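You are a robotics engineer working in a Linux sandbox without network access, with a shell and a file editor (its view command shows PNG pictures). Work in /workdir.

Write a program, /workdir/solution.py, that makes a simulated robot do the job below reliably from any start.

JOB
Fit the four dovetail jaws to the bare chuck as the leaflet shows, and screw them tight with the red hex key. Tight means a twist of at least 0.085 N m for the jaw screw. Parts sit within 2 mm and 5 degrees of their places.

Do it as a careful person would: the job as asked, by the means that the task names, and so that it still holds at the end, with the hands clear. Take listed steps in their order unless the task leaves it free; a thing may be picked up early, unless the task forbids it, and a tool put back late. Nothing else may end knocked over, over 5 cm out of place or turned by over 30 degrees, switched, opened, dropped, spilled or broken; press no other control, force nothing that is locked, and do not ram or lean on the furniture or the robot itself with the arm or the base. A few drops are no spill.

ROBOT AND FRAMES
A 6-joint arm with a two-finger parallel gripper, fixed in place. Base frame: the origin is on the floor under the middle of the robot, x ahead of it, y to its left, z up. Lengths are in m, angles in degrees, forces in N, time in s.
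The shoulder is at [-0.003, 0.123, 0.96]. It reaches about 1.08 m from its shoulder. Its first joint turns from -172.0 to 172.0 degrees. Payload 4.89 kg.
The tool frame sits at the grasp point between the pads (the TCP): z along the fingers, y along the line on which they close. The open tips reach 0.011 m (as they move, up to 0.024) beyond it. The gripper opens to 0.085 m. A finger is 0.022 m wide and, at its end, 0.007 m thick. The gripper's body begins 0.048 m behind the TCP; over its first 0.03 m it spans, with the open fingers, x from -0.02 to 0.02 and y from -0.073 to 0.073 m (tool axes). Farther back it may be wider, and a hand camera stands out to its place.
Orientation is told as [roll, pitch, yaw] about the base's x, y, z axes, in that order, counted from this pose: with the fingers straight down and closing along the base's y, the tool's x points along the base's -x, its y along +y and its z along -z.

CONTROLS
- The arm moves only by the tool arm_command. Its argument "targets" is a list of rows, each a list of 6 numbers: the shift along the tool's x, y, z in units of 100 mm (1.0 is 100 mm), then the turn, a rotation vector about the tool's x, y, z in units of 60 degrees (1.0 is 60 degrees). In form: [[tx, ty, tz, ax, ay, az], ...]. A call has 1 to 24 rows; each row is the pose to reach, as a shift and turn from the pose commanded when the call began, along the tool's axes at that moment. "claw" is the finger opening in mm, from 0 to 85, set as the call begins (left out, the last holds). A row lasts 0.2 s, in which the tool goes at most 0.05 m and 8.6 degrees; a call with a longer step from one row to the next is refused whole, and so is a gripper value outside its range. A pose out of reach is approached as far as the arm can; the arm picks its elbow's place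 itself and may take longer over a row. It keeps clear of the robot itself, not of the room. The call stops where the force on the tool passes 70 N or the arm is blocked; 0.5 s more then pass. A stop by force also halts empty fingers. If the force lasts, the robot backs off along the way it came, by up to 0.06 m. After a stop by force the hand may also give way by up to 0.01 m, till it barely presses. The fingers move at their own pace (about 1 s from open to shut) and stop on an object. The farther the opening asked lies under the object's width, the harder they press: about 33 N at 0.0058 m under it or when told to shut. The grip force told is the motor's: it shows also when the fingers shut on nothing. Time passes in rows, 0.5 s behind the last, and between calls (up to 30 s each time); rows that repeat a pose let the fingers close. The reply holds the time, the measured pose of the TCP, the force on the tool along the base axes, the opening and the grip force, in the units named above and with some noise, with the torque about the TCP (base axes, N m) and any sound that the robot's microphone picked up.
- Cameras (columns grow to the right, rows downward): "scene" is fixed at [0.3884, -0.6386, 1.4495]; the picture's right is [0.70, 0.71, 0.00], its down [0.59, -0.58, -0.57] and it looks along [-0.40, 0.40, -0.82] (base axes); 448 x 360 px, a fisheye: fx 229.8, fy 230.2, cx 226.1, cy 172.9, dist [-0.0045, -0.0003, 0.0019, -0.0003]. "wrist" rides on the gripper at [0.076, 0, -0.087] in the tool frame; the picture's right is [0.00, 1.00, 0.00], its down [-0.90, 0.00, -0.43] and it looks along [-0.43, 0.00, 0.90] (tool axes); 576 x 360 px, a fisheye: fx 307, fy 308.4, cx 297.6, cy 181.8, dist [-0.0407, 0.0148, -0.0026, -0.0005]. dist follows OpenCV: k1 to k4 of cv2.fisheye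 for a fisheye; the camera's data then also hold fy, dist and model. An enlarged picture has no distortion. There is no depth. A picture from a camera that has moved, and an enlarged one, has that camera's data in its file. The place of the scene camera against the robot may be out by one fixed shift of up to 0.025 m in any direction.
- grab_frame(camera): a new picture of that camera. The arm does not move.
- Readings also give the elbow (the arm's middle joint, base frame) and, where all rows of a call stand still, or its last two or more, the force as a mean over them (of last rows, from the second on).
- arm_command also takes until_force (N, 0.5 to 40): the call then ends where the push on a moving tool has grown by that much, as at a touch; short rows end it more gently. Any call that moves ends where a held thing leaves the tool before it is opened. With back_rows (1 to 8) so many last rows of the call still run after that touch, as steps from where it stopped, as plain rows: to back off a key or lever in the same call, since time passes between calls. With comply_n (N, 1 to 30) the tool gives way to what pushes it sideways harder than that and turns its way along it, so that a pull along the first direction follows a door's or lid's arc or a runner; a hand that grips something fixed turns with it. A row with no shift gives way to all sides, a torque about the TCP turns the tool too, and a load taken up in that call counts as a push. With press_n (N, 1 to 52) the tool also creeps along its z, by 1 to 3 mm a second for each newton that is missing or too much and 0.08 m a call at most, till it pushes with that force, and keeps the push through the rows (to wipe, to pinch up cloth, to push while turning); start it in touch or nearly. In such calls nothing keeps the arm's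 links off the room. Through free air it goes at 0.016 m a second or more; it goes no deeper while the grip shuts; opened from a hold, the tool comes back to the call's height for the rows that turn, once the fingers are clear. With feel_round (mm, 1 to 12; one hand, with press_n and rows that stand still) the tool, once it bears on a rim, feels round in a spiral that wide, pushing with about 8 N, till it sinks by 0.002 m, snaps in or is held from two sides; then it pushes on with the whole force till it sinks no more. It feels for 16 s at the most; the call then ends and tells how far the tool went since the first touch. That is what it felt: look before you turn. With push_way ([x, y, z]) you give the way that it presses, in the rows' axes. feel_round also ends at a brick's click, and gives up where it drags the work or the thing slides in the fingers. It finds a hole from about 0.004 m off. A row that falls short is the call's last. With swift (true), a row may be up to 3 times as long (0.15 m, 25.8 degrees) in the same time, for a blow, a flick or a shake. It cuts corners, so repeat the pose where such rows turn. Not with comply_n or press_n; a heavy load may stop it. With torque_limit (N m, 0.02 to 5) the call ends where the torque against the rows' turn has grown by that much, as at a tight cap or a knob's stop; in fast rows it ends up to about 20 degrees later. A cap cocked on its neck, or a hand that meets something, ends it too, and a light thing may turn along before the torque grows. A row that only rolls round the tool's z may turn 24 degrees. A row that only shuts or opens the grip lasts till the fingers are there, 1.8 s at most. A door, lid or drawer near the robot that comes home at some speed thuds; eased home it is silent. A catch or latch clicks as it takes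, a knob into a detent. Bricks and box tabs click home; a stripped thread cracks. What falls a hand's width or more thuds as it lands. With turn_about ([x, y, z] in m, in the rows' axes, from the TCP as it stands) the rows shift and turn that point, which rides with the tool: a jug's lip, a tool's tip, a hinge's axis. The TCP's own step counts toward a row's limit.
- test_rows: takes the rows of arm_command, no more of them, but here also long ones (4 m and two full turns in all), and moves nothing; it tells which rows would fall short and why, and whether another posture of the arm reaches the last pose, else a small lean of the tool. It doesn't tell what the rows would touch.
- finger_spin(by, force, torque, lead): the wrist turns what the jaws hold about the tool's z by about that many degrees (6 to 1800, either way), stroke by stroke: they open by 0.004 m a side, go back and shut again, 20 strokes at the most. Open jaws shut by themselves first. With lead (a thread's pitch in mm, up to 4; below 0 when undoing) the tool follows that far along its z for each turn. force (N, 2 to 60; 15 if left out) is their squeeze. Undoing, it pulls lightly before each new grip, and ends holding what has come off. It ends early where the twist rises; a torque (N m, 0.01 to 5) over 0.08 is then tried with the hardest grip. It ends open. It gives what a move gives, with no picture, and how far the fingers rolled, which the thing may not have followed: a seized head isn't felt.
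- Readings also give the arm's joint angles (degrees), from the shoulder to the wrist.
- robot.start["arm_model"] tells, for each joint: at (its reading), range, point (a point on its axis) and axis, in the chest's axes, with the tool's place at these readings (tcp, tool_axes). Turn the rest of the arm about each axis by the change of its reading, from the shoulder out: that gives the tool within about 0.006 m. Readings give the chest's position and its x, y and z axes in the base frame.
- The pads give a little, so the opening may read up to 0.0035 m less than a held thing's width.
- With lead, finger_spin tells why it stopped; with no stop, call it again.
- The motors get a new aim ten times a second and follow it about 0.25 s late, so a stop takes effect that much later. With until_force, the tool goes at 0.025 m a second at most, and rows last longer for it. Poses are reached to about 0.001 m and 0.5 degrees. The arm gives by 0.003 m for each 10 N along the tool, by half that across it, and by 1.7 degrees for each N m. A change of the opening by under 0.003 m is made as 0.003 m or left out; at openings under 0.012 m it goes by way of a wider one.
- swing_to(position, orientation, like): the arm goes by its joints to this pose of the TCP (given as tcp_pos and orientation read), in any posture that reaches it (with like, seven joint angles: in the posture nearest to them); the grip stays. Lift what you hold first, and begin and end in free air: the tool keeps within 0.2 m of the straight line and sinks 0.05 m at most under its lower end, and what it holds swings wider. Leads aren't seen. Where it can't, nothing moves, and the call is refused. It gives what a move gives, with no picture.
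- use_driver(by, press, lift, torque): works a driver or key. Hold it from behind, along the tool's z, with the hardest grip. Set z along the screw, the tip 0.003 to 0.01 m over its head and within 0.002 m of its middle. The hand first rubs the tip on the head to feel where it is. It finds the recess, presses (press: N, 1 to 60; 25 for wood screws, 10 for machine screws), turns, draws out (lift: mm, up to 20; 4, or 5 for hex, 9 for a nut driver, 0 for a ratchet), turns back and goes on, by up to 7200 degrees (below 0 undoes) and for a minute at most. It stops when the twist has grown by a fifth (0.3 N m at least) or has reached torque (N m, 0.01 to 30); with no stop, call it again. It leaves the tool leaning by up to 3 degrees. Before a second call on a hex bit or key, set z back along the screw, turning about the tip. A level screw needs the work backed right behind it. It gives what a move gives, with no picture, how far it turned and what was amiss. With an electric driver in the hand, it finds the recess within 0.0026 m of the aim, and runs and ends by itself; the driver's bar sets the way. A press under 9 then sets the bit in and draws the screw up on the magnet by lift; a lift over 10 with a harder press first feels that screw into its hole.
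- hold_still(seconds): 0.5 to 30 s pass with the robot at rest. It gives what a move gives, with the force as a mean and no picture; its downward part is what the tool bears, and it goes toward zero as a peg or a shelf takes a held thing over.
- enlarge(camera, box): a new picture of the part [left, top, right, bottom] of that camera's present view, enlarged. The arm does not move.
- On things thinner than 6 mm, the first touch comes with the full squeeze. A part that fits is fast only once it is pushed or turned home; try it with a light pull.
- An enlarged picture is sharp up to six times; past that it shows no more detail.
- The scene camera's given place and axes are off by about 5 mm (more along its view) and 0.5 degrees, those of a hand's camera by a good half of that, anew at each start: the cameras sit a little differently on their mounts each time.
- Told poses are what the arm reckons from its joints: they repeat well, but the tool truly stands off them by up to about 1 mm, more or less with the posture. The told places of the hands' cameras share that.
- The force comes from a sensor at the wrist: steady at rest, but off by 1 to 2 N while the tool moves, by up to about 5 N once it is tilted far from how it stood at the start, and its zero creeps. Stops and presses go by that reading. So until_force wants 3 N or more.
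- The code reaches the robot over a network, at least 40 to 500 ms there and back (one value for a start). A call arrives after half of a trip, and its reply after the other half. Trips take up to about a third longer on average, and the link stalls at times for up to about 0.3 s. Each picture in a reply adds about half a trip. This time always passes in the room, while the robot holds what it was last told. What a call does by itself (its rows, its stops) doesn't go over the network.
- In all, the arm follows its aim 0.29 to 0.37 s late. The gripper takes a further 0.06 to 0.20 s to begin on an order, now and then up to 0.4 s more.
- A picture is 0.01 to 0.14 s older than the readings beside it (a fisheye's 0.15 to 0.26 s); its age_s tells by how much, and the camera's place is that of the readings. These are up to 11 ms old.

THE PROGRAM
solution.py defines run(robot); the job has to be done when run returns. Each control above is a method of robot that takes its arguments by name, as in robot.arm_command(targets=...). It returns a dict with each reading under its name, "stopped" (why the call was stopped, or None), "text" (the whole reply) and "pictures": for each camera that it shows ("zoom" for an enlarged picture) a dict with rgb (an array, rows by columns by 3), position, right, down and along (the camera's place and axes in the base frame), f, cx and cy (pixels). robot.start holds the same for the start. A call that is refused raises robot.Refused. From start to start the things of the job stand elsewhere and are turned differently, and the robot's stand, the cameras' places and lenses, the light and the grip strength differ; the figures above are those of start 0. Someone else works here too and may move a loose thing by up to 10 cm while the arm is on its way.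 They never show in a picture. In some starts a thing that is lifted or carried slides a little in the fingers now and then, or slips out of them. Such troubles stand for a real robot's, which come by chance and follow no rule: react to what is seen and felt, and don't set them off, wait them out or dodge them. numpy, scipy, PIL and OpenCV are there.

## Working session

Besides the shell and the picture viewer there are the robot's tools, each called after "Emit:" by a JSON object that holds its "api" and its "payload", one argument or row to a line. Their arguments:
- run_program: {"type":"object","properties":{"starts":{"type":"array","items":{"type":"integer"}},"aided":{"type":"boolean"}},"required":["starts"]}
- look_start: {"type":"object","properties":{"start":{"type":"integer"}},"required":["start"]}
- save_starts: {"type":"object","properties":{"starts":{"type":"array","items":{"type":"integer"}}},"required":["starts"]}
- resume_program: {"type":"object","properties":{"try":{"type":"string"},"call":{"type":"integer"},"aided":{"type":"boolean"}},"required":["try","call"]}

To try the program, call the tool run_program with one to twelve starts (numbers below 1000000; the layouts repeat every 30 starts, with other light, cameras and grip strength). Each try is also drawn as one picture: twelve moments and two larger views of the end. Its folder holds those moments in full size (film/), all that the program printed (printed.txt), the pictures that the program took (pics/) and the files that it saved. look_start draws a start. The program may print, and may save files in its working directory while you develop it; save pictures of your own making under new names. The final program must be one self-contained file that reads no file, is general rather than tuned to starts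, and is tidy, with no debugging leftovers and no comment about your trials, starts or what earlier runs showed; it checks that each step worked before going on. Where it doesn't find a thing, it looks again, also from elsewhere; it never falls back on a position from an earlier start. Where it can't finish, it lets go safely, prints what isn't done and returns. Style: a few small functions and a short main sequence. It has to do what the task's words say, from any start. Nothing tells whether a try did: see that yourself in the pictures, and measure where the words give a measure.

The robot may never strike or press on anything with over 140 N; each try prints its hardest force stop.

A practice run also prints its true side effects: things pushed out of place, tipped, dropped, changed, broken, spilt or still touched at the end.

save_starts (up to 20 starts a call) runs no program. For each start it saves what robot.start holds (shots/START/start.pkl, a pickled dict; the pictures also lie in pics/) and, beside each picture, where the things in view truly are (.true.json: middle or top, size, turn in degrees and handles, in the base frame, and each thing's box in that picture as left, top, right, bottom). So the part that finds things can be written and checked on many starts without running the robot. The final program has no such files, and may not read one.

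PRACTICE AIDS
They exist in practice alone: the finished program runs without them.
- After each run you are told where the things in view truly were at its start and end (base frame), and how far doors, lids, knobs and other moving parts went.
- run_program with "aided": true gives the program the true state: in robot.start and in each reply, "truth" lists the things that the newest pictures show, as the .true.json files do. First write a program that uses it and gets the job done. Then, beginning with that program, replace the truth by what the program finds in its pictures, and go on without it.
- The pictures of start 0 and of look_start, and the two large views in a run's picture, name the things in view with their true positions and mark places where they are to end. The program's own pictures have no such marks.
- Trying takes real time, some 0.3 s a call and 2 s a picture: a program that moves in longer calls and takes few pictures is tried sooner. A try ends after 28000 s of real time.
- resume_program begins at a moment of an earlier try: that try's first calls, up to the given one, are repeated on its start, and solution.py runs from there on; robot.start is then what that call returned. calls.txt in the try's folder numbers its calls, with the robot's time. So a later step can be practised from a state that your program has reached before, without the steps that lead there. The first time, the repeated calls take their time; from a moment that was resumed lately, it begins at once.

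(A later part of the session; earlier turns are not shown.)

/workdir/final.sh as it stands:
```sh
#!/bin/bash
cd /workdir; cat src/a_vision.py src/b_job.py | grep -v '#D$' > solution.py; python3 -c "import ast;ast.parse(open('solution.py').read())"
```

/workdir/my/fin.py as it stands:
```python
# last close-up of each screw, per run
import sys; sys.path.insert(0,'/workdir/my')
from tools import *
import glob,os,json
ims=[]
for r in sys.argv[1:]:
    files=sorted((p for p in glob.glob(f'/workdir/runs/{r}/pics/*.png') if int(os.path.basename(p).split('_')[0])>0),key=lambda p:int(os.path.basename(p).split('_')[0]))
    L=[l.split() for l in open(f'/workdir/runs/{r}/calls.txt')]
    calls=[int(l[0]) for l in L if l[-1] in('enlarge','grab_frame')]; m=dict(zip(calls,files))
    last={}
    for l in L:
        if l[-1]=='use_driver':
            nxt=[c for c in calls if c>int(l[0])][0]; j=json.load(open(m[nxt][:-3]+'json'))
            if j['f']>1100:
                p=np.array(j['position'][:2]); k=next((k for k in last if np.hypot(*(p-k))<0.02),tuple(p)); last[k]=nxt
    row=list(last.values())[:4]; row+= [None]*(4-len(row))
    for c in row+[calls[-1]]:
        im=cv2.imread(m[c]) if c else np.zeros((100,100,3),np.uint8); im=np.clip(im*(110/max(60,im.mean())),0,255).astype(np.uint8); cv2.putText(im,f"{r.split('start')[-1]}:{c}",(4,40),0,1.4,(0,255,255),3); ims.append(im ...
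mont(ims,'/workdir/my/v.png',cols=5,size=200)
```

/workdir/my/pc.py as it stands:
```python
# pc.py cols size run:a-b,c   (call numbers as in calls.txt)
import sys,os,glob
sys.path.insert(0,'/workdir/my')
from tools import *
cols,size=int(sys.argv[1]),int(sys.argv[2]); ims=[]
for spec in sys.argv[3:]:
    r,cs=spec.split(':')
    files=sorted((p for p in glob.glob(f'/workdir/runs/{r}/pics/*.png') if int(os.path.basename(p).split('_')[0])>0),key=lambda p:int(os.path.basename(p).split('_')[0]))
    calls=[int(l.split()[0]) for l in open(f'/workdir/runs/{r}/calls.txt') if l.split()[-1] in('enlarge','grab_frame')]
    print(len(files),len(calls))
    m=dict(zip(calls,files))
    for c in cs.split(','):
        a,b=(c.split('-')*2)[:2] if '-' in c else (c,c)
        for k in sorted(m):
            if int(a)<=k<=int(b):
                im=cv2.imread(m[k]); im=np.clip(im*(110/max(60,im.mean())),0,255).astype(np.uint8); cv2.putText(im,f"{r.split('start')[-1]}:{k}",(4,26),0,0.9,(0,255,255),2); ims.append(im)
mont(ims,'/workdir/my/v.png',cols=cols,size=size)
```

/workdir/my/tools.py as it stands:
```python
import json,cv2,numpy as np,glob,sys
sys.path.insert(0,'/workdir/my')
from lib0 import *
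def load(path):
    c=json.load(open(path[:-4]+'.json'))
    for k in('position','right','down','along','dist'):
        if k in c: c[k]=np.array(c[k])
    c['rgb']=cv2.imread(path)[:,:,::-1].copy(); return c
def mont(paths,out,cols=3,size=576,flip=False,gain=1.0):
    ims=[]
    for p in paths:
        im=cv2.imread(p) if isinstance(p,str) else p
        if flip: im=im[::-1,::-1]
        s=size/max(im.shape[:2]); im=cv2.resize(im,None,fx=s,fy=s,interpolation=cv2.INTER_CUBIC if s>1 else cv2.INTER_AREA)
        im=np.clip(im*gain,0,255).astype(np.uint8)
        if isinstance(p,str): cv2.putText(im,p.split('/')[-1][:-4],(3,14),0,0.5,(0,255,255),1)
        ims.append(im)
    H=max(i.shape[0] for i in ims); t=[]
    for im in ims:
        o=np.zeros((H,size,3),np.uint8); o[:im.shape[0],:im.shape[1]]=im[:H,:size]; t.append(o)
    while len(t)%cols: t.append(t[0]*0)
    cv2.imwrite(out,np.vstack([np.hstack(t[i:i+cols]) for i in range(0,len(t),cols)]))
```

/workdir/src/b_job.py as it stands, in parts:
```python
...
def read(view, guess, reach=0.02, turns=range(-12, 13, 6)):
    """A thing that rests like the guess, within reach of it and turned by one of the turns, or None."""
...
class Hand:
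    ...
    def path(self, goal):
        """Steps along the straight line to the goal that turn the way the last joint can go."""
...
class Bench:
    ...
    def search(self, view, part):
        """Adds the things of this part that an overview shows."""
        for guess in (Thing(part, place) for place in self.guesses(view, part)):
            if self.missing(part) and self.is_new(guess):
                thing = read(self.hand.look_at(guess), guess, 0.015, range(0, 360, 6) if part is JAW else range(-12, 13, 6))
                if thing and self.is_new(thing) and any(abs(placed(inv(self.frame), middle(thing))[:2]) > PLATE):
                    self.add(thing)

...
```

View /workdir/my/v.png

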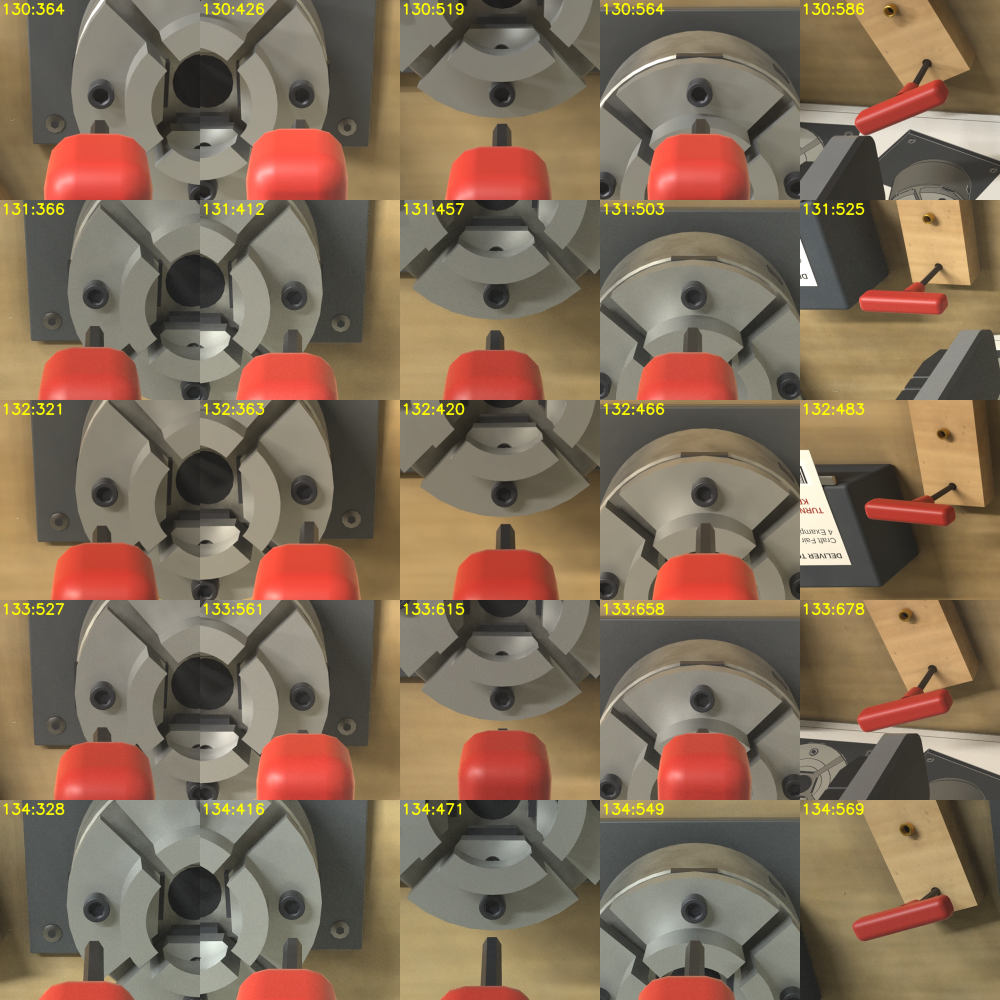

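Emit:
{"api": "run_program", "payload": {
  "starts": [135,136,137,138,139]
}}

```text
start 135: the program ran to its end; ended at 2616 s after 968 calls; force stops 0; side effects: none; picture: runs/048_start135/film.png
truly, at the start (base frame, m): dovetail jaw middle [0.574, 0.302, 0.753], turned 71.0 degrees; dovetail jaw middle [0.763, 0.253, 0.753], turned 81.0 degrees; dovetail jaw middle [0.752, -0.009, 0.753], turned 174.0 degrees; dovetail jaw middle [0.522, -0.017, 0.753], turned 55.0 degrees; jaw screw middle [0.556, -0.121, 0.774], turned -176.0 degrees; jaw screw middle [0.602, -0.118, 0.774], turned -176.0 degrees
truly, at the end (base frame, m): dovetail jaw middle [0.63, 0.108, 0.829], turned 90.0 degrees; dovetail jaw middle [0.663, 0.075, 0.829], turned 0.0 degrees; dovetail jaw middle [0.597, 0.075, 0.829], turned 179.0 degrees; dovetail jaw middle [0.63, 0.042, 0.829], turned -90.0 degrees; jaw screw middle [0.591, 0.075, 0.823], turned 151.0 degrees; jaw screw middle [0.669, 0.075, 0.823], turned 153.0 degrees; jaw screw middle [0.63, 0.114, 0.823], turned -149.0 degrees; jaw screw middle [0.63, 0.036, 0.823], turned 70.0 degrees; red hex key middle [0.748, -0.107, 0.797], turned -87.0 degrees; screw rack middle [0.648, -0.115, 0.758], turned -86.0 degrees; chuck jaws leaflet middle [0.937, 0.034, 0.873], turned -87.0 degrees
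truly, parts that move: postal carton left bottom flap turns from 90 (shut) to 0 (open) degrees: 0 at the start, 0 to 0 on the way, 0 at the end; postal carton left wall turns from 90 (shut) to 0 (open) degrees: 2 at the start, 2 to 2 on the way, 2 at the end; postal carton left top flap turns from 90 (shut) to 0 (open) degrees: 0 at the start, 0 to 0 on the way, 0 at the end; postal carton front bottom flap turns from 90 (shut) to 0 (open) degrees: 0 at the start, 0 to 0 on the way, 0 at the end
Trying again: the jaw slipped out of the fingers.
Trying again: the fingers did not close on the jaw.
Trying again: the jaw slipped out of the fingers.
Trying again: the jaw slipped out of the fingers.
All four jaws are fitted and screwed tight, and the key is back in the rack.

start 136: the program ran to its end; ended at 1500 s after 544 calls; force stops 0; side effects: none; picture: runs/048_start136/film.png
truly, at the start (base frame, m): dovetail jaw middle [0.391, 0.391, 0.753], turned 98.0 degrees; dovetail jaw middle [0.414, 0.477, 0.753], turned -135.0 degrees; dovetail jaw middle [0.321, 0.566, 0.753], turned -80.0 degrees; dovetail jaw middle [0.39, 0.696, 0.753], turned 65.0 degrees; jaw screw middle [0.506, 0.323, 0.774], turned -140.0 degrees; jaw screw middle [0.541, 0.353, 0.774], turned -140.0 degrees; jaw screw middle [0.576, 0.382, 0.774], turned -140.0 degrees; jaw screw middle [0.612, 0.412, 0.774], turned -140.0 degrees; miniature volcano bowl middle [0.58, 0.226, 0.751], turned -25.0 degrees; purpleheart ring box middle [0.64, 0.166, 0.76], turned -45.0 degrees; cherry egg cup middle [0.64, 0.286, 0.76], turned -45.0 degrees; walnut napkin ring middle [0.7, 0.226, 0.756], turned -45.0 degrees; screw rack middle [0.576, 0.382, 0.758], turned -50.0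 degrees; red hex key middle [0.653, 0.447, 0.797], turned -50.0 degrees; address label middle [0.778, 0.354, 0.815], turned -45.0 degrees; postal carton left bottom flap middle [0.753, 0.089, 0.748], turned to 0.0 degrees (shut 90.0, open 0.0)
truly, at the end (base frame, m): dovetail jaw middle [0.475, 0.557, 0.829], turned 135.0 degrees; dovetail jaw middle [0.476, 0.51, 0.829], turned -135.0 degrees; dovetail jaw middle [0.522, 0.511, 0.829], turned -45.0 degrees; dovetail jaw middle [0.522, 0.557, 0.829], turned 45.0 degrees; jaw screw middle [0.471, 0.506, 0.823], turned -159.0 degrees; jaw screw middle [0.526, 0.561, 0.823], turned -162.0 degrees; jaw screw middle [0.471, 0.561, 0.823], turned -69.0 degrees; jaw screw middle [0.526, 0.506, 0.823], turned 111.0 degrees; red hex key middle [0.652, 0.446, 0.797], turned -50.0 degrees; chuck jaws leaflet middle [0.704, 0.717, 0.873], turned -40.0 degrees; screw rack middle [0.576, 0.382, 0.758], turned -50.0 degrees
truly, parts that move: postal carton left bottom flap turns from 90 (shut) to 0 (open) degrees: 0 at the start, 0 to 0 on the way, 0 at the end
All four jaws are fitted and screwed tight, and the key is back in the rack.

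start 137: the program ran to its end; ended at 1931 s after 745 calls; force stops 0; side effects: none; picture: runs/048_start137/film.png
truly, at the start (base frame, m): dovetail jaw middle [0.804, 0.27, 0.753], turned -50.0 degrees; dovetail jaw middle [0.906, 0.217, 0.753], turned 51.0 degrees; dovetail jaw middle [0.604, 0.155, 0.753], turned -47.0 degrees; dovetail jaw middle [0.931, 0.088, 0.753], turned 53.0 degrees
truly, at the end (base frame, m): dovetail jaw middle [0.78, 0.092, 0.829], turned -90.0 degrees; dovetail jaw middle [0.78, 0.157, 0.829], turned 90.0 degrees; dovetail jaw middle [0.813, 0.125, 0.829], turned 0.0 degrees; dovetail jaw middle [0.748, 0.125, 0.829], turned -179.0 degrees; jaw screw middle [0.741, 0.125, 0.823], turned 152.0 degrees; jaw screw middle [0.819, 0.125, 0.823], turned 157.0 degrees; jaw screw middle [0.78, 0.164, 0.823], turned -82.0 degrees; jaw screw middle [0.78, 0.086, 0.823], turned 81.0 degrees; red hex key middle [0.924, -0.037, 0.797], turned 84.0 degrees; screw rack middle [0.824, -0.028, 0.758], turned -96.0 degrees; address label middle [0.85, -0.2, 0.815], turned -90.0 degrees; cherry egg cup middle [0.705, -0.15, 0.76], turned -90.0 degrees; label feeder middle [0.876, -0.2, 0.777], turned -90.0 degrees; chuck jaws leaflet middle [1.091, 0.041, 0.873], turned -90.0 degrees; miniature volcano bowl middle [0.62, -0.15, 0.751], turned -70.0 degrees; walnut napkin ring middle [0.705, -0.235, 0.756], turned -90.0 degrees
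truly, parts that move: postal carton left top flap turns from 90 (shut) to 0 (open) degrees: 0 at the start, 0 to 0 on the way, 0 at the end; postal carton left wall turns from 90 (shut) to 0 (open) degrees: 2 at the start, 2 to 2 on the way, 2 at the end; postal carton front top flap turns from 90 (shut) to 0 (open) degrees: 0 at the start, 0 to 0 on the way, 0 at the end; postal carton left bottom flap turns from 90 (shut) to 0 (open) degrees: 0 at the start, 0 to 0 on the way, 0 at the end
Trying again: the jaw slipped out of the fingers.
Trying again: the key slipped out of the fingers.
All four jaws are fitted and screwed tight, and the key is back in the rack.

start 138: the program ran to its end; ended at 1561 s after 546 calls; force stops 0; side effects: none; picture: runs/048_start138/film.png
truly, at the start (base frame, m): dovetail jaw middle [0.817, 0.191, 0.753], turned -171.0 degrees; dovetail jaw middle [0.578, 0.154, 0.753], turned -42.0 degrees; dovetail jaw middle [0.598, 0.409, 0.753], turned 114.0 degrees; dovetail jaw middle [0.719, 0.367, 0.753], turned -111.0 degrees; purpleheart ring box middle [0.52, -0.135, 0.76], turned -90.0 degrees; postal carton left bottom flap middle [0.545, -0.27, 0.748], turned to 0.0 degrees (shut 90.0, open 0.0); walnut napkin ring middle [0.605, -0.135, 0.756], turned -90.0 degrees; postal carton front bottom flap middle [0.541, -0.3, 0.742], turned to 0.0 degrees (shut 90.0, open 0.0); miniature volcano bowl middle [0.52, -0.05, 0.751], turned -70.0 degrees; postal carton left wall middle [0.63, -0.27, 0.748], turned to 2.0 degrees (shut 90.0, open 0.0); cherry egg cup middle [0.605, -0.05, 0.76], turned -90.0 degrees; address label middle [0.75, -0.1, 0.815], turned -90.0 degrees
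truly, at the end (base frame, m): dovetail jaw middle [0.647, 0.225, 0.829], turned 180.0 degrees; dovetail jaw middle [0.713, 0.225, 0.829], turned 0.0 degrees; dovetail jaw middle [0.68, 0.257, 0.828], turned 90.0 degrees; dovetail jaw middle [0.68, 0.192, 0.829], turned -90.0 degrees; jaw screw middle [0.641, 0.225, 0.823], turned 159.0 degrees; jaw screw middle [0.719, 0.225, 0.823], turned 157.0 degrees; jaw screw middle [0.68, 0.264, 0.823], turned -118.0 degrees; jaw screw middle [0.68, 0.186, 0.823], turned 47.0 degrees; red hex key middle [0.749, 0.059, 0.797], turned -87.0 degrees; chuck jaws leaflet middle [0.977, 0.232, 0.873], turned -94.0 degrees; screw rack middle [0.649, 0.049, 0.758], turned -86.0 degrees
truly, parts that move: postal carton left bottom flap turns from 90 (shut) to 0 (open) degrees: 0 at the start, 0 to 0 on the way, 0 at the end; postal carton front bottom flap turns from 90 (shut) to 0 (open) degrees: 0 at the start, 0 to 0 on the way, 0 at the end; postal carton left wall turns from 90 (shut) to 0 (open) degrees: 2 at the start, 2 to 2 on the way, 2 at the end
Trying again: the fingers did not close on the jaw.
All four jaws are fitted and screwed tight, and the key is back in the rack.

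start 139: the program ran to its end; ended at 2509 s after 876 calls; force stops 0; side effects: none; picture: runs/048_start139/film.png
truly, at the start (base frame, m): dovetail jaw middle [0.541, 0.127, 0.753], turned 75.0 degrees; dovetail jaw middle [0.735, 0.215, 0.753], turned -67.0 degrees; dovetail jaw middle [0.522, 0.233, 0.753], turned -140.0 degrees; dovetail jaw middle [0.539, 0.319, 0.753], turned 89.0 degrees; jaw screw middle [0.567, -0.041, 0.774], turned 167.0 degrees; jaw screw middle [0.612, -0.051, 0.774], turned 167.0 degrees; jaw screw middle [0.656, -0.061, 0.774], turned 167.0 degrees; jaw screw middle [0.701, -0.071, 0.774], turned 167.0 degrees; red hex key middle [0.754, -0.083, 0.797], turned -103.0 degrees; screw rack middle [0.656, -0.061, 0.758], turned -103.0 degrees; cherry egg cup middle [0.605, -0.2, 0.76], turned -90.0 degrees; address label middle [0.75, -0.25, 0.815], turned -90.0 degrees; miniature volcano bowl middle [0.52, -0.2, 0.751], turned -70.0 degrees; walnut napkin ring middle [0.605, -0.285, 0.756], turned -90.0 degrees; label feeder middle [0.776, -0.25, 0.777], turned -90.0 degrees; purpleheart ring box middle [0.52, -0.285, 0.76], turned -90.0 degrees
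truly, at the end (base frame, m): dovetail jaw middle [0.647, 0.075, 0.829], turned -180.0 degrees; dovetail jaw middle [0.68, 0.042, 0.829], turned -90.0 degrees; dovetail jaw middle [0.68, 0.108, 0.829], turned 90.0 degrees; dovetail jaw middle [0.712, 0.075, 0.829], turned -1.0 degrees; jaw screw middle [0.641, 0.075, 0.823], turned 172.0 degrees; jaw screw middle [0.719, 0.075, 0.823], turned 154.0 degrees; jaw screw middle [0.68, 0.114, 0.823], turned -111.0 degrees; jaw screw middle [0.68, 0.036, 0.823], turned 67.0 degrees; red hex key middle [0.752, -0.083, 0.797], turned -103.0 degrees; screw rack middle [0.655, -0.061, 0.758], turned -103.0 degrees; chuck jaws leaflet middle [0.975, -0.022, 0.873], turned -88.0 degrees
Trying again: the jaw slipped out of the fingers.
Trying again: the fingers did not close on the jaw.
All four jaws are fitted and screwed tight, and the key is back in the rack.
```

```bash
cd /workdir; python3 my/fin.py 048_start13{5,6,7,8,9}; grep -h ' use ' runs/046_start121/log.txt | cut -c1-520; python3 - <<'E'
for r in ('048_start137','047_start130'):
    calls=[l.split() for l in open(f'runs/{r}/calls.txt')]
    print(r,' '.join((c[0]+{'grab_frame':'g','use_driver':'D','enlarge':''}[c[-1]]) for c in calls[-260:] if c[-1] in('enlarge','grab_frame','use_driver')))
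E
```

```text
49 use {'by': 2000, 'press': 10, 'lift': 5, 'torque': 0.15} t1269.1 p[0.6786, 0.109, 0.9257] o[1.0, 0.9, -8.3] F[-0.8, -0.9, 0.2] T[0.1, -0.05, 0.02] w0.0156 g41.0 j6 5.5 !! mean force: [-0.56, -0.15, 3.95] | turned: 0.0 | stopped: the bit has found no recess
89 use {'by': 2000, 'press': 10, 'lift': 5, 'torque': 0.15} t1392.7 p[0.6826, 0.1162, 0.9252] o[0.1, 1.1, 7.1] F[0.0, -0.7, 0.0] T[0.07, 0.03, 0.03] w0.0156 g40.8 j6 -8.7 !! mean force: [-0.53, -0.4, 4.24] | turned: 0.0 | stopped: the bit has found no recess
100 use {'by': 2000, 'press': 10, 'lift': 5, 'torque': 0.15} t1444.6 p[0.6816, 0.1155, 0.9249] o[0.0, 1.2, 34.5] F[-1.3, -0.8, 7.6] T[0.09, 0.14, 0.05] w0.0156 g41.2 j6 -35.9 !! mean force: [-0.97, -0.67, 6.02] | turned: 0.0 | stopped: the bit has found no recess
111 use {'by': 2000, 'press': 10, 'lift': 5, 'torque': 0.15} t1470.0 p[0.6805, 0.1128, 0.9206] o[0.5, 0.1, -104.0] F[0.3, -0.2, 1.7] T[0.05, 0.09, 0.04] w0.0156 g40.7 j6 102.1 !! turned: 78.0 | stopped: the twist has grown
123 use {'by': 2000, 'press': 10, 'lift': 5, 'torque': 0.15} t1499.8 p[0.6812, 0.1141, 0.9203] o[0.3, -1.0, -52.1] F[-0.3, -0.1, 0.9] T[-0.01, 0.01, 0.04] w0.0156 g40.8 j6 50.5 !! turned: 3.0 | stopped: the twist has grown
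048_start137 488 490 498 502 509D 512 514 518 520 535 537 542 546 553D 557 564D 568 572D 576 583D 586 588 595D 598 600 607D 611 615 617 629 631 643g 645g 646 648g 649 651g 652 656 658 666 670 677D 681 688D 692 699D 702 704 711D 714 718 720 735g 737g 738 740g 741 742 744g 745
047_start130 331 335 342D 346 350D 354 361D 364 366 373D 377 384D 388 395D 399 403D 407 414D 417 419 423D 426 428 435D 439 443 445 461 463 471 475 482D 486 493D 497 504D 507 509 516D 519 521 528D 532 539D 543 550D 554 561D 564 568 570 585g 586
```

View /workdir/my/v.png

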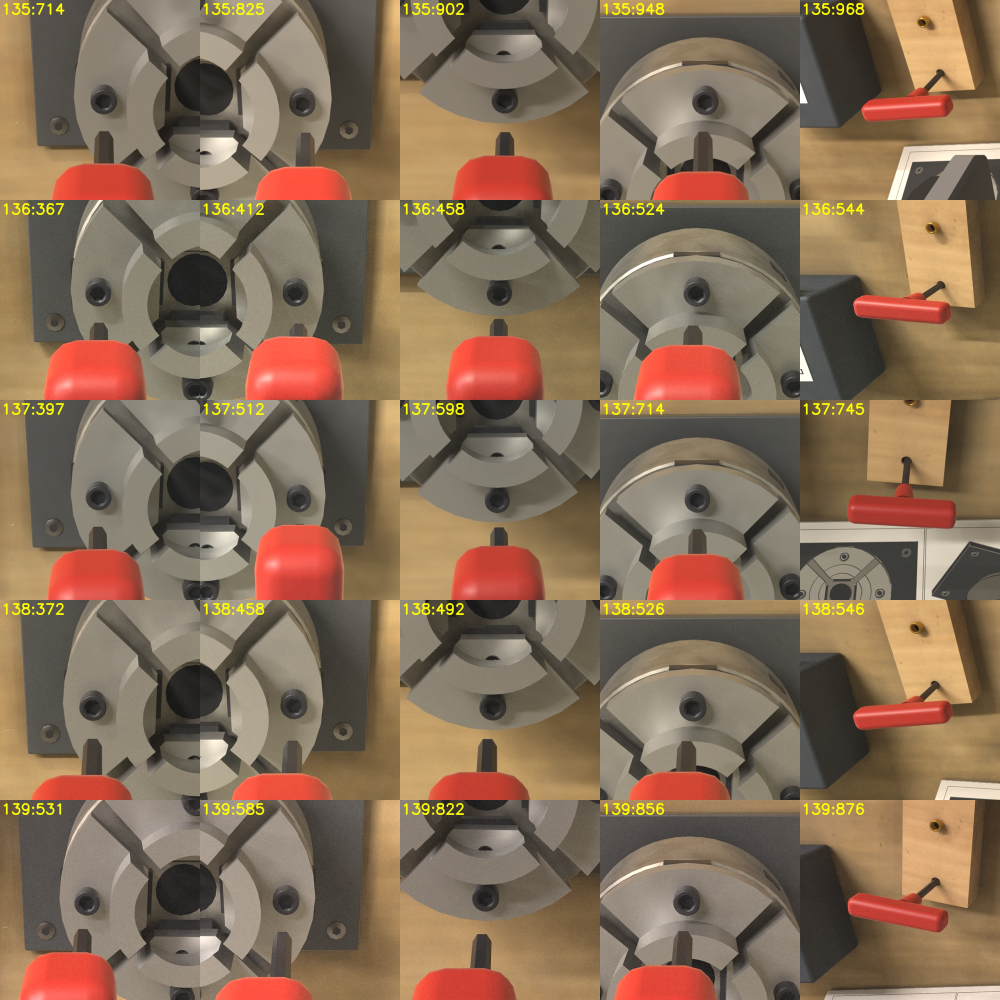

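```bash
cd /workdir; cp solution.py my/final_e1941.py; cat > solution.py <<'E'
import numpy as np
def run(robot):
    r = robot.hold_still(seconds=0.5)
    here = np.array(r["tcp_pos"][:2])
    def show(tag):
        r = robot.hold_still(seconds=0.5)
        things = robot.grab_frame(camera="wrist")["truth"] + robot.grab_frame(camera="scene")["truth"]
        yaws = {t["yaw"] for t in things if t["name"] == "jaw screw" and np.hypot(*(np.array(t["centre"][:2]) - here)) < 0.015}
        print(tag, "hand", r["orientation"][2], "Tz", r["wrist_torque"][2], "Fz", r["wrist_force"][2], "screw", yaws)
        return r["wrist_torque"][2]
    show("as left")
    robot.arm_command(targets=[[0, 0, 0, 0, 0, -k / 60] for k in (3, 6, 6)])
    base = show("eased")
    for k in range(22):
        robot.arm_command(targets=[[0, 0, 0, 0, 0, a / 60] for a in (1, 2, 2)])
        if abs(show(k) - base) > 0.45:
            break
E
```

```text
(no output)
```

Emit:
{"api": "resume_program", "payload": {
  "try": "048_start137",
  "call": 509,
  "aided": true
}}

```text
start 137: the program ran to its end; ended at 1245 s after 56 calls; force stops 0; side effects: cj key is still touched; picture: runs/049_start137/film.png
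truly, at the start (base frame, m): dovetail jaw middle [0.804, 0.27, 0.753], turned -50.0 degrees; dovetail jaw middle [0.906, 0.217, 0.753], turned 51.0 degrees; dovetail jaw middle [0.604, 0.155, 0.753], turned -47.0 degrees; dovetail jaw middle [0.931, 0.088, 0.753], turned 53.0 degrees
truly, at the end (base frame, m): dovetail jaw middle [0.78, 0.092, 0.829], turned -90.0 degrees; dovetail jaw middle [0.78, 0.157, 0.829], turned 90.0 degrees; dovetail jaw middle [0.813, 0.125, 0.829], turned 0.0 degrees; dovetail jaw middle [0.748, 0.125, 0.829], turned -179.0 degrees; jaw screw middle [0.741, 0.125, 0.827], turned -180.0 degrees; jaw screw middle [0.78, 0.164, 0.823], turned -90.0 degrees; jaw screw middle [0.78, 0.086, 0.823], turned 81.0 degrees; red hex key middle [0.78, 0.164, 0.881], turned -34.0 degrees; screw rack middle [0.823, -0.027, 0.758], turned -96.0 degrees; chuck jaws leaflet middle [1.091, 0.041, 0.873], turned -90.0 degrees; cherry egg cup middle [0.705, -0.15, 0.76], turned -90.0 degrees; address label middle [0.85, -0.2, 0.815], turned -90.0 degrees; miniature volcano bowl middle [0.62, -0.15, 0.751], turned -70.0 degrees; label feeder middle [0.876, -0.2, 0.777], turned -90.0 degrees; walnut napkin ring middle [0.705, -0.235, 0.756], turned -90.0 degrees
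truly, parts that move: postal carton left top flap turns from 90 (shut) to 0 (open) degrees: 0 at the start, 0 to 0 on the way, 0 at the end; postal carton left wall turns from 90 (shut) to 0 (open) degrees: 2 at the start, 2 to 2 on the way, 2 at the end; postal carton front top flap turns from 90 (shut) to 0 (open) degrees: 0 at the start, 0 to 0 on the way, 0 at the end; postal carton left bottom flap turns from 90 (shut) to 0 (open) degrees: 0 at the start, 0 to 0 on the way, 0 at the end
as left hand -17.3 Tz -0.17 Fz 1.1 screw {-82.0}
eased hand -11.2 Tz -0.13 Fz 1.0 screw {-76.0}
0 hand -13.3 Tz 0.0 Fz 0.9 screw {-76.0}
1 hand -15.5 Tz 0.0 Fz 1.2 screw {-76.0}
2 hand -17.5 Tz 0.01 Fz 1.1 screw {-76.0}
3 hand -19.5 Tz 0.01 Fz 1.2 screw {-76.0}
4 hand -21.4 Tz 0.19 Fz 1.6 screw {-77.0}
5 hand -23.4 Tz 0.23 Fz 1.2 screw {-78.0}
6 hand -25.3 Tz 0.25 Fz 1.6 screw {-80.0}
7 hand -27.6 Tz 0.24 Fz 1.4 screw {-82.0}
8 hand -29.4 Tz 0.28 Fz 0.8 screw {-84.0}
9 hand -31.3 Tz 0.3 Fz 0.9 screw {-86.0}
10 hand -33.5 Tz 0.28 Fz 0.8 screw {-88.0}
11 hand -35.5 Tz 0.33 Fz 0.7 screw {-90.0}
```

```bash
cd /workdir; ./final.sh; md5sum solution.py; cat $(ls -d runs/*_start137 | tail -1)/printed.txt
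```

```text
e1941aa11b0184f026285d14d8772069  solution.py
as left hand -17.3 Tz -0.17 Fz 1.1 screw {-82.0}
eased hand -11.2 Tz -0.13 Fz 1.0 screw {-76.0}
0 hand -13.3 Tz 0.0 Fz 0.9 screw {-76.0}
1 hand -15.5 Tz 0.0 Fz 1.2 screw {-76.0}
2 hand -17.5 Tz 0.01 Fz 1.1 screw {-76.0}
3 hand -19.5 Tz 0.01 Fz 1.2 screw {-76.0}
4 hand -21.4 Tz 0.19 Fz 1.6 screw {-77.0}
5 hand -23.4 Tz 0.23 Fz 1.2 screw {-78.0}
6 hand -25.3 Tz 0.25 Fz 1.6 screw {-80.0}
7 hand -27.6 Tz 0.24 Fz 1.4 screw {-82.0}
8 hand -29.4 Tz 0.28 Fz 0.8 screw {-84.0}
9 hand -31.3 Tz 0.3 Fz 0.9 screw {-86.0}
10 hand -33.5 Tz 0.28 Fz 0.8 screw {-88.0}
11 hand -35.5 Tz 0.33 Fz 0.7 screw {-90.0}
```

```bash
cd /workdir; python3 - <<'E'
import glob,re,numpy as np,collections
first,second=[],[]
for f in sorted(glob.glob('runs/0[2-4]*/log.txt')):
    L=open(f).read().split('\n'); prev=None
    for i,l in enumerate(L):
        if re.match(r'\d+ use',l) and "'torque': 0.15" in l and 'twist has grown' in l:
            p=np.array(eval(re.search(r' p(\[[^]]*\])',l)[1])); T=eval(re.search(r' T(\[[^]]*\])',l)[1])[2]; turned=float(re.search(r'turned: ([-\d.]+)',l)[1])
            again=prev is not None and np.hypot(*(p-prev)[:2])<0.012
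            (second if again else first).append((T,turned,f.split('/')[1],l.split()[0])); prev=p
for name,R in (('first',first),('second',second)):
    print(name,len(R),sorted(collections.Counter(round(r[0]/0.02)*2 for r in R).items()))
print([r for r in second if r[0]<-0.02])
print(sorted(collections.Counter(int(r[1]//5*5) for r in second).items()))
E
```

```text
first 116 [(-30, 1), (-28, 10), (-26, 9), (-24, 29), (-22, 3), (-20, 8), (-18, 1), (-14, 2), (-12, 2), (-8, 1), (-4, 5), (-2, 7), (0, 23), (2, 6), (4, 8), (6, 1)]
second 27 [(-4, 1), (-2, 1), (0, 16), (2, 1), (4, 8)]
[(-0.04, 3.0, '027_start72', '437')]
[(0, 26), (45, 1)]
```

Emit:
{"api": "run_program", "payload": {
  "starts": [140,141,142,143,144]
}}

```text
start 140: the program ran to its end; ended at 1575 s after 538 calls; force stops 0; side effects: none; picture: runs/050_start140/film.png
truly, at the start (base frame, m): dovetail jaw middle [0.495, 0.254, 0.753], turned 157.0 degrees; dovetail jaw middle [0.652, 0.355, 0.753], turned -44.0 degrees; dovetail jaw middle [0.828, 0.216, 0.753], turned 38.0 degrees; dovetail jaw middle [0.555, 0.358, 0.753], turned -148.0 degrees
truly, at the end (base frame, m): dovetail jaw middle [0.68, 0.258, 0.829], turned 89.0 degrees; dovetail jaw middle [0.68, 0.192, 0.829], turned -90.0 degrees; dovetail jaw middle [0.713, 0.225, 0.829], turned 0.0 degrees; dovetail jaw middle [0.647, 0.225, 0.829], turned -179.0 degrees; jaw screw middle [0.641, 0.225, 0.823], turned 162.0 degrees; jaw screw middle [0.719, 0.225, 0.823], turned 157.0 degrees; jaw screw middle [0.68, 0.264, 0.823], turned -115.0 degrees; jaw screw middle [0.68, 0.186, 0.823], turned 69.0 degrees; red hex key middle [0.747, 0.074, 0.797], turned -92.0 degrees; screw rack middle [0.646,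 0.08, 0.758], turned -92.0 degrees; chuck jaws leaflet middle [0.99, 0.237, 0.873], turned -92.0 degrees
All four jaws are fitted and screwed tight, and the key is back in the rack.

start 141: the program ran to its end; ended at 1654 s after 640 calls; force stops 0; side effects: none; picture: runs/050_start141/film.png
truly, at the start (base frame, m): dovetail jaw middle [0.736, 0.177, 0.753], turned 180.0 degrees; dovetail jaw middle [0.714, 0.006, 0.753], turned 123.0 degrees; dovetail jaw middle [0.54, 0.231, 0.753], turned -54.0 degrees; dovetail jaw middle [0.459, 0.049, 0.753], turned 165.0 degrees; cherry egg cup middle [0.555, -0.2, 0.76], turned -90.0 degrees; red hex key middle [0.743, -0.1, 0.797], turned -85.0 degrees; miniature volcano bowl middle [0.47, -0.2, 0.751], turned -70.0 degrees; screw rack middle [0.643, -0.108, 0.758], turned -85.0 degrees; address label middle [0.7, -0.25, 0.815], turned -90.0 degrees; purpleheart ring box middle [0.47, -0.285, 0.76], turned -90.0 degrees; walnut napkin ring middle [0.555, -0.285, 0.756], turned -90.0 degrees; label feeder middle [0.726, -0.25, 0.777], turned -90.0 degrees
truly, at the end (base frame, m): dovetail jaw middle [0.663, 0.075, 0.829], turned 0.0 degrees; dovetail jaw middle [0.597, 0.075, 0.829], turned 180.0 degrees; dovetail jaw middle [0.63, 0.042, 0.829], turned -90.0 degrees; dovetail jaw middle [0.63, 0.108, 0.829], turned 90.0 degrees; jaw screw middle [0.591, 0.075, 0.823], turned 155.0 degrees; jaw screw middle [0.63, 0.114, 0.823], turned -116.0 degrees; jaw screw middle [0.63, 0.036, 0.823], turned 63.0 degrees; red hex key middle [0.743, -0.1, 0.797], turned -86.0 degrees; chuck jaws leaflet middle [0.902, 0.091, 0.873], turned -84.0 degrees; screw rack middle [0.643, -0.108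, 0.758], turned -85.0 degrees
truly, parts that move: postal carton left top flap turns from 90 (shut) to 0 (open) degrees: 0 at the start, 0 to 0 on the way, 0 at the end; postal carton left wall turns from 90 (shut) to 0 (open) degrees: 2 at the start, 2 to 2 on the way, 2 at the end; postal carton left bottom flap turns from 90 (shut) to 0 (open) degrees: 0 at the start, 0 to 0 on the way, 0 at the end
Trying again: the fingers did not close on the jaw.
All four jaws are fitted and screwed tight, and the key is back in the rack.

start 142: the program ran to its end; ended at 1415 s after 493 calls; force stops 0; side effects: cj jaw0 on the floor; picture: runs/050_start142/film.png
truly, at the start (base frame, m): dovetail jaw middle [0.98, 0.248, 0.753], turned 3.0 degrees; dovetail jaw middle [0.716, 0.305, 0.753], turned 117.0 degrees; dovetail jaw middle [0.693, 0.166, 0.753], turned 137.0 degrees; dovetail jaw middle [0.973, 0.065, 0.753], turned -79.0 degrees; miniature volcano bowl middle [0.67, -0.15, 0.751], turned -70.0 degrees; purpleheart ring box middle [0.67, -0.235, 0.76], turned -90.0 degrees; cherry egg cup middle [0.755, -0.15, 0.76], turned -90.0 degrees; walnut napkin ring middle [0.755, -0.235, 0.756], turned -90.0 degrees
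truly, at the end (base frame, m): dovetail jaw middle [0.83, 0.158, 0.829], turned 91.0 degrees; dovetail jaw middle [0.83, 0.092, 0.829], turned -90.0 degrees; dovetail jaw middle [0.863, 0.125, 0.829], turned 0.0 degrees; jaw screw middle [0.778, -0.068, 0.774], turned 177.0 degrees; jaw screw middle [0.824, -0.07, 0.774], turned 177.0 degrees; jaw screw middle [0.87, -0.073, 0.774], turned 177.0 degrees; jaw screw middle [0.916, -0.075, 0.774], turned 177.0 degrees; screw rack middle [0.87, -0.073, 0.758], turned -93.0 degrees; red hex key middle [0.97, -0.077, 0.797], turned -93.0 degrees; cherry egg cup middle [0.755, -0.15, 0.76], turned -90.0 degrees; address label middle [0.9, -0.2, 0.815], turned -90.0 degrees; miniature volcano bowl middle [0.67, -0.15, 0.751], turned -70.0 degrees; label feeder middle [0.926, -0.2, 0.777], turned -90.0 degrees; walnut napkin ring middle [0.755, -0.235, 0.756], turned -90.0 degrees; purpleheart ring box middle [0.67, -0.235, 0.76], turned -90.0 degrees; chuck jaws leaflet middle [1.133, 0.042, 0.873], turned -93.0 degrees
truly, parts that move: postal carton left wall turns from 90 (shut) to 0 (open) degrees: 2 at the start, 2 to 2 on the way, 2 at the end; postal carton left bottom flap turns from 90 (shut) to 0 (open) degrees: 0 at the start, 0 to 0 on the way, 0 at the end; postal carton left top flap turns from 90 (shut) to 0 (open) degrees: 0 at the start, 0 to 0 on the way, 0 at the end; postal carton front top flap turns from 90 (shut) to 0 (open) degrees: 0 at the start, 0 to 0 on the way, 0 at the end
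Trying again: the jaw slipped out of the fingers.
Trying again: the jaw slipped out of the fingers.
Trying again: the jaw slipped out of the fingers.
Stopped: a jaw is nowhere to be seen. Not done:
- fit jaw (near)
- set screw (right)
- set screw (left)
- set screw (far)
- set screw (near)
- turn screw (right)
- turn screw (left)
- turn screw (far)
- turn screw (near)
- put key back

start 143: the program ran to its end; ended at 1910 s after 625 calls; force stops 0; side effects: none; picture: runs/050_start143/film.png
truly, at the start (base frame, m): dovetail jaw middle [0.547, 0.037, 0.753], turned 9.0 degrees; dovetail jaw middle [0.578, 0.216, 0.753], turned -153.0 degrees; dovetail jaw middle [0.703, 0.298, 0.753], turned -121.0 degrees; dovetail jaw middle [0.841, 0.184, 0.753], turned 69.0 degrees; jaw screw middle [0.596, -0.101, 0.774], turned -173.0 degrees; jaw screw middle [0.642, -0.095, 0.774], turned -173.0 degrees; jaw screw middle [0.688, -0.09, 0.774], turned -173.0 degrees; jaw screw middle [0.734, -0.085, 0.774], turned -173.0 degrees
truly, at the end (base frame, m): dovetail jaw middle [0.713, 0.075, 0.829], turned 0.0 degrees; dovetail jaw middle [0.68, 0.043, 0.829], turned -90.0 degrees; dovetail jaw middle [0.647, 0.075, 0.829], turned 180.0 degrees; dovetail jaw middle [0.68, 0.108, 0.829], turned 90.0 degrees; jaw screw middle [0.641, 0.075, 0.823], turned 161.0 degrees; jaw screw middle [0.719, 0.075, 0.823], turned -178.0 degrees; jaw screw middle [0.68, 0.114, 0.823], turned -113.0 degrees; jaw screw middle [0.68, 0.036, 0.823], turned 67.0 degrees; red hex key middle [0.787, -0.078, 0.797], turned -84.0 degrees; screw rack middle [0.688, -0.09, 0.758], turned -83.0 degrees; chuck jaws leaflet middle [1.022, 0.087, 0.873], turned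 -90.0 degrees
All four jaws are fitted and screwed tight, and the key is back in the rack.

start 144: the program ran to its end; ended at 1632 s after 637 calls; force stops 0; side effects: none; picture: runs/050_start144/film.png
truly, at the start (base frame, m): dovetail jaw middle [0.517, 0.241, 0.753], turned -125.0 degrees; dovetail jaw middle [0.473, 0.081, 0.753], turned 120.0 degrees; dovetail jaw middle [0.727, -0.01, 0.753], turned 13.0 degrees; dovetail jaw middle [0.615, 0.215, 0.753], turned 135.0 degrees; jaw screw middle [0.441, -0.113, 0.774], turned 179.0 degrees; jaw screw middle [0.487, -0.114, 0.774], turned 179.0 degrees; jaw screw middle [0.533, -0.115, 0.774], turned 179.0 degrees; jaw screw middle [0.579, -0.116, 0.774], turned 179.0 degrees; red hex key middle [0.633, -0.117, 0.797], turned -91.0 degrees
truly, at the end (base frame, m): dovetail jaw middle [0.63, 0.042, 0.829], turned -90.0 degrees; dovetail jaw middle [0.663, 0.075, 0.829], turned 0.0 degrees; dovetail jaw middle [0.597, 0.075, 0.829], turned 180.0 degrees; dovetail jaw middle [0.63, 0.108, 0.829], turned 90.0 degrees; jaw screw middle [0.591, 0.075, 0.823], turned 151.0 degrees; jaw screw middle [0.63, 0.114, 0.823], turned -115.0 degrees; jaw screw middle [0.63, 0.036, 0.823], turned 64.0 degrees; red hex key middle [0.63, -0.115, 0.797], turned -91.0 degrees; screw rack middle [0.53, -0.115, 0.758], turned -91.0 degrees; chuck jaws leaflet middle [0.921, -0.045, 0.873], turned -84.0 degrees
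truly, parts that move: postal carton left bottom flap turns from 90 (shut) to 0 (open) degrees: 0 at the start, 0 to 0 on the way, 0 at the end
Trying again: the fingers did not close on the jaw.
All four jaws are fitted and screwed tight, and the key is back in the rack.
```

```bash
cd /workdir; python3 - <<'E'
import json,glob,os,numpy as np
r='050_start142'
files=sorted((p for p in glob.glob(f'/workdir/runs/{r}/pics/*.json') if int(os.path.basename(p).split('_')[0])>0),key=lambda p:int(os.path.basename(p).split('_')[0]))
L=[l.split() for l in open(f'/workdir/runs/{r}/calls.txt')]
calls=[(int(l[0]),l[1],l[-1][0]) for l in L if l[-1] in('enlarge','grab_frame')]
out=[]
for (c,t,k),f in zip(calls,files):
    j=json.load(open(f))
    if 16<c<270 and (not out or np.abs(np.array(j['position'])-out[-1]).max()>0.002): print(f"{c}{k}@{float(t):.0f}",np.round(np.array(j['position'])*100).astype(int).tolist(),end='; '); out.append(np.array(j['position']))
E
```

```text
17e@26 [83, 5, 97]; 20g@31 [76, 16, 119]; 22e@35 [83, 0, 100]; 25g@40 [75, 16, 119]; 33g@48 [57, 16, 119]; 37g@52 [65, 27, 119]; 40g@56 [76, 1, 119]; 45e@67 [75, 22, 96]; 53e@78 [75, 22, 92]; 58e@91 [76, 10, 99]; 70e@127 [83, 0, 100]; 73e@134 [83, 24, 100]; 78e@144 [65, 26, 96]; 86e@155 [65, 26, 92]; 91e@165 [75, 15, 99]; 103e@194 [83, 25, 100]; 105e@198 [80, 13, 100]; 110e@205 [87, 6, 95]; 118e@216 [88, 6, 91]; 131e@239 [62, 21, 96]; 138e@251 [80, 12, 100]; 142g@257 [75, 16, 119]; 148g@263 [58, 16, 119]; 152g@267 [65, 27, 119]; 155g@271 [75, 1, 119]; 160e@279 [59, 36, 96]; 168e@290 [60, 36, 92]; 173e@298 [85, 20, 99]; 185e@318 [80, 13, 100]; 187e@320 [71, 13, 100]; 192e@327 [85, 24, 93]; 200e@338 [87, 24, 90]; 212e@365 [57, 24, 96]; 220e@376 [57, 24, 92]; 225e@386 [71, 13, 100]; 229g@392 [75, 16, 119]; 233g@397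 [58, 16, 119]; 238g@402 [65, 27, 119]; 245g@408 [75, 0, 119]; 251g@414 [55, 3, 119]; 257e@424 [71, 14, 101]; 259e@427 [69, 21, 101]; 261e@430 [75, 27, 101]; 
```

```bash
cd /workdir; sed -n 186,229p runs/050_start142/calls.txt | awk '{printf "%s:%s%s ", $1,$2,substr($4,1,1)}'; python3 my/pc.py 4 384 050_start142:142,192,200,212,220,225,229,233
```

```text
186:320.0a 187:320.2e 188:322.2a 189:324.1a 190:325.8a 191:327.1a 192:327.2e 193:328.9a 194:330.1a 195:331.4a 196:332.7a 197:335.0a 198:336.4a 199:338.1a 200:338.3e 201:344.2a 202:348.3a 203:350.0a 204:352.4a 205:353.7a 206:355.3a 207:357.2a 208:358.7a 209:360.3a 210:363.8a 211:365.1a 212:365.3e 213:366.9a 214:368.2a 215:369.5a 216:370.8a 217:373.1a 218:374.5a 219:376.2a 220:376.4e 221:379.8a 222:380.7a 223:382.0a 224:385.5a 225:385.7e 226:386.1e 227:389.9a 228:391.6a 229:391.8g 202 202
```

View /workdir/my/v.png

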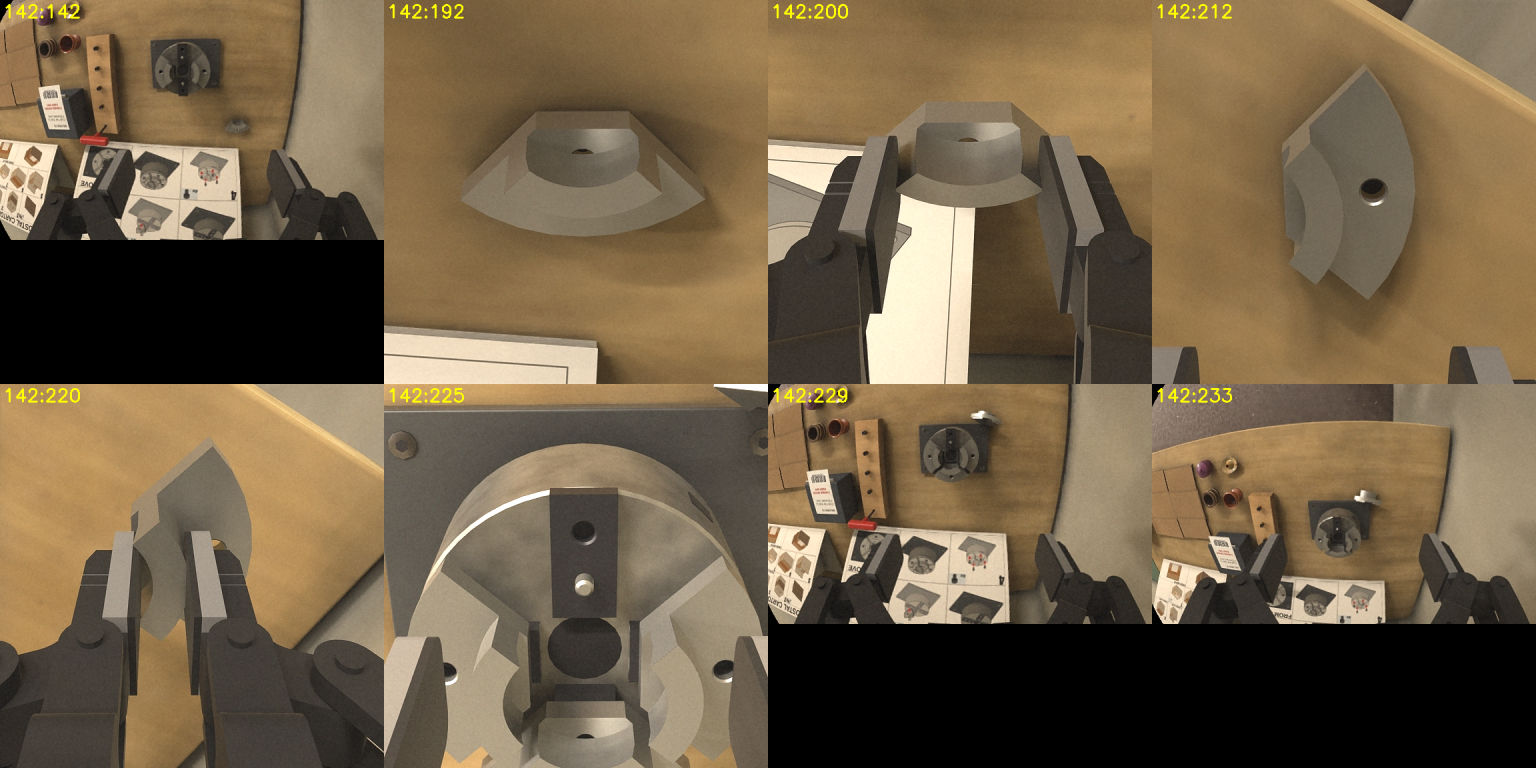

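```bash
cd /workdir; sed -n 262,325p runs/050_start142/calls.txt | awk '{printf "%s:%s%s ", $1,$2,substr($4,1,1)}'; python3 - <<'E'
import json,glob,os,numpy as np
r='050_start142'
files=sorted((p for p in glob.glob(f'/workdir/runs/{r}/pics/*.json') if int(os.path.basename(p).split('_')[0])>0),key=lambda p:int(os.path.basename(p).split('_')[0]))
L=[l.split() for l in open(f'/workdir/runs/{r}/calls.txt')]
calls=[(int(l[0]),l[1],l[-1][0]) for l in L if l[-1] in('enlarge','grab_frame')]
print()
for (c,t,k),f in zip(calls,files):
    j=json.load(open(f))
    if 261<c<325: print(f"{c}{k}",np.round(np.array(j['position'])*100).astype(int).tolist(),np.round(j['along'],1).tolist(),end='; ')
E
python3 my/pc.py 5 300 050_start142:257-312
```

```text
262:461.0a 263:463.6a 264:466.3a 265:467.8a 266:469.2a 267:470.5a 268:471.8a 269:473.0a 270:475.2a 271:477.6a 272:479.2a 273:479.5e 274:483.3a 275:485.0a 276:487.4a 277:489.7a 278:491.2a 279:492.9a 280:494.5a 281:497.0a 282:499.5a 283:501.0a 284:501.2g 285:502.4e 286:503.1e 287:505.6a 288:505.8g 289:506.6e 290:507.4e 291:509.7a 292:509.9g 293:510.8e 294:514.3a 295:514.5g 296:515.4e 297:518.7a 298:522.2a 299:523.5a 300:523.7e 301:525.3a 302:526.6a 303:527.9a 304:529.1a 305:531.4a 306:532.9a 307:534.2a 308:535.7a 309:539.2a 310:539.4e 311:539.8e 312:543.5a 313:545.2a 314:545.4g 315:546.7e 316:547.4e 317:549.9a 318:550.1g 319:550.9e 320:551.7e 321:552.4e 322:554.7a 323:554.9g 324:555.7e 325:556.5e 
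273e [64, 22, 83] [0.9, -0.2, -0.2]; 284g [75, 16, 119] [0.4, 0.0, -0.9]; 285e [75, 16, 119] [0.4, 0.0, -0.9]; 286e [75, 16, 119] [0.4, 0.0, -0.9]; 288g [57, 16, 119] [0.4, -0.0, -0.9]; 289e [57, 16, 119] [0.4, -0.0, -0.9]; 290e [57, 16, 119] [0.4, -0.0, -0.9]; 292g [65, 27, 119] [0.4, -0.0, -0.9]; 293e [65, 27, 119] [0.4, -0.0, -0.9]; 295g [75, 1, 119] [0.4, -0.0, -0.9]; 296e [75, 1, 119] [0.4, -0.0, -0.9]; 300e [62, 17, 96] [0.0, 0.4, -0.9]; 310e [71, 12, 100] [0.4, 0.0, -0.9]; 311e [71, 12, 100] [0.4, 0.0, -0.9]; 314g [75, 16, 119] [0.4, -0.0, -0.9]; 315e [75, 16, 119] [0.4, -0.0, -0.9]; 316e [75, 16, 119] [0.4, -0.0, -0.9]; 318g [57, 16, 119] [0.4, -0.0, -0.9]; 319e [57, 16, 119] [0.4, -0.0, -0.9]; 320e [57, 16, 119] [0.4, -0.0, -0.9]; 321e [57, 16, 119] [0.4, -0.0, -0.9]; 323g [65, 27, 119] [0.4, 0.0, -0.9]; 324e [65, 27, 119] [0.4, 0.0, -0.9]; 202 202
```

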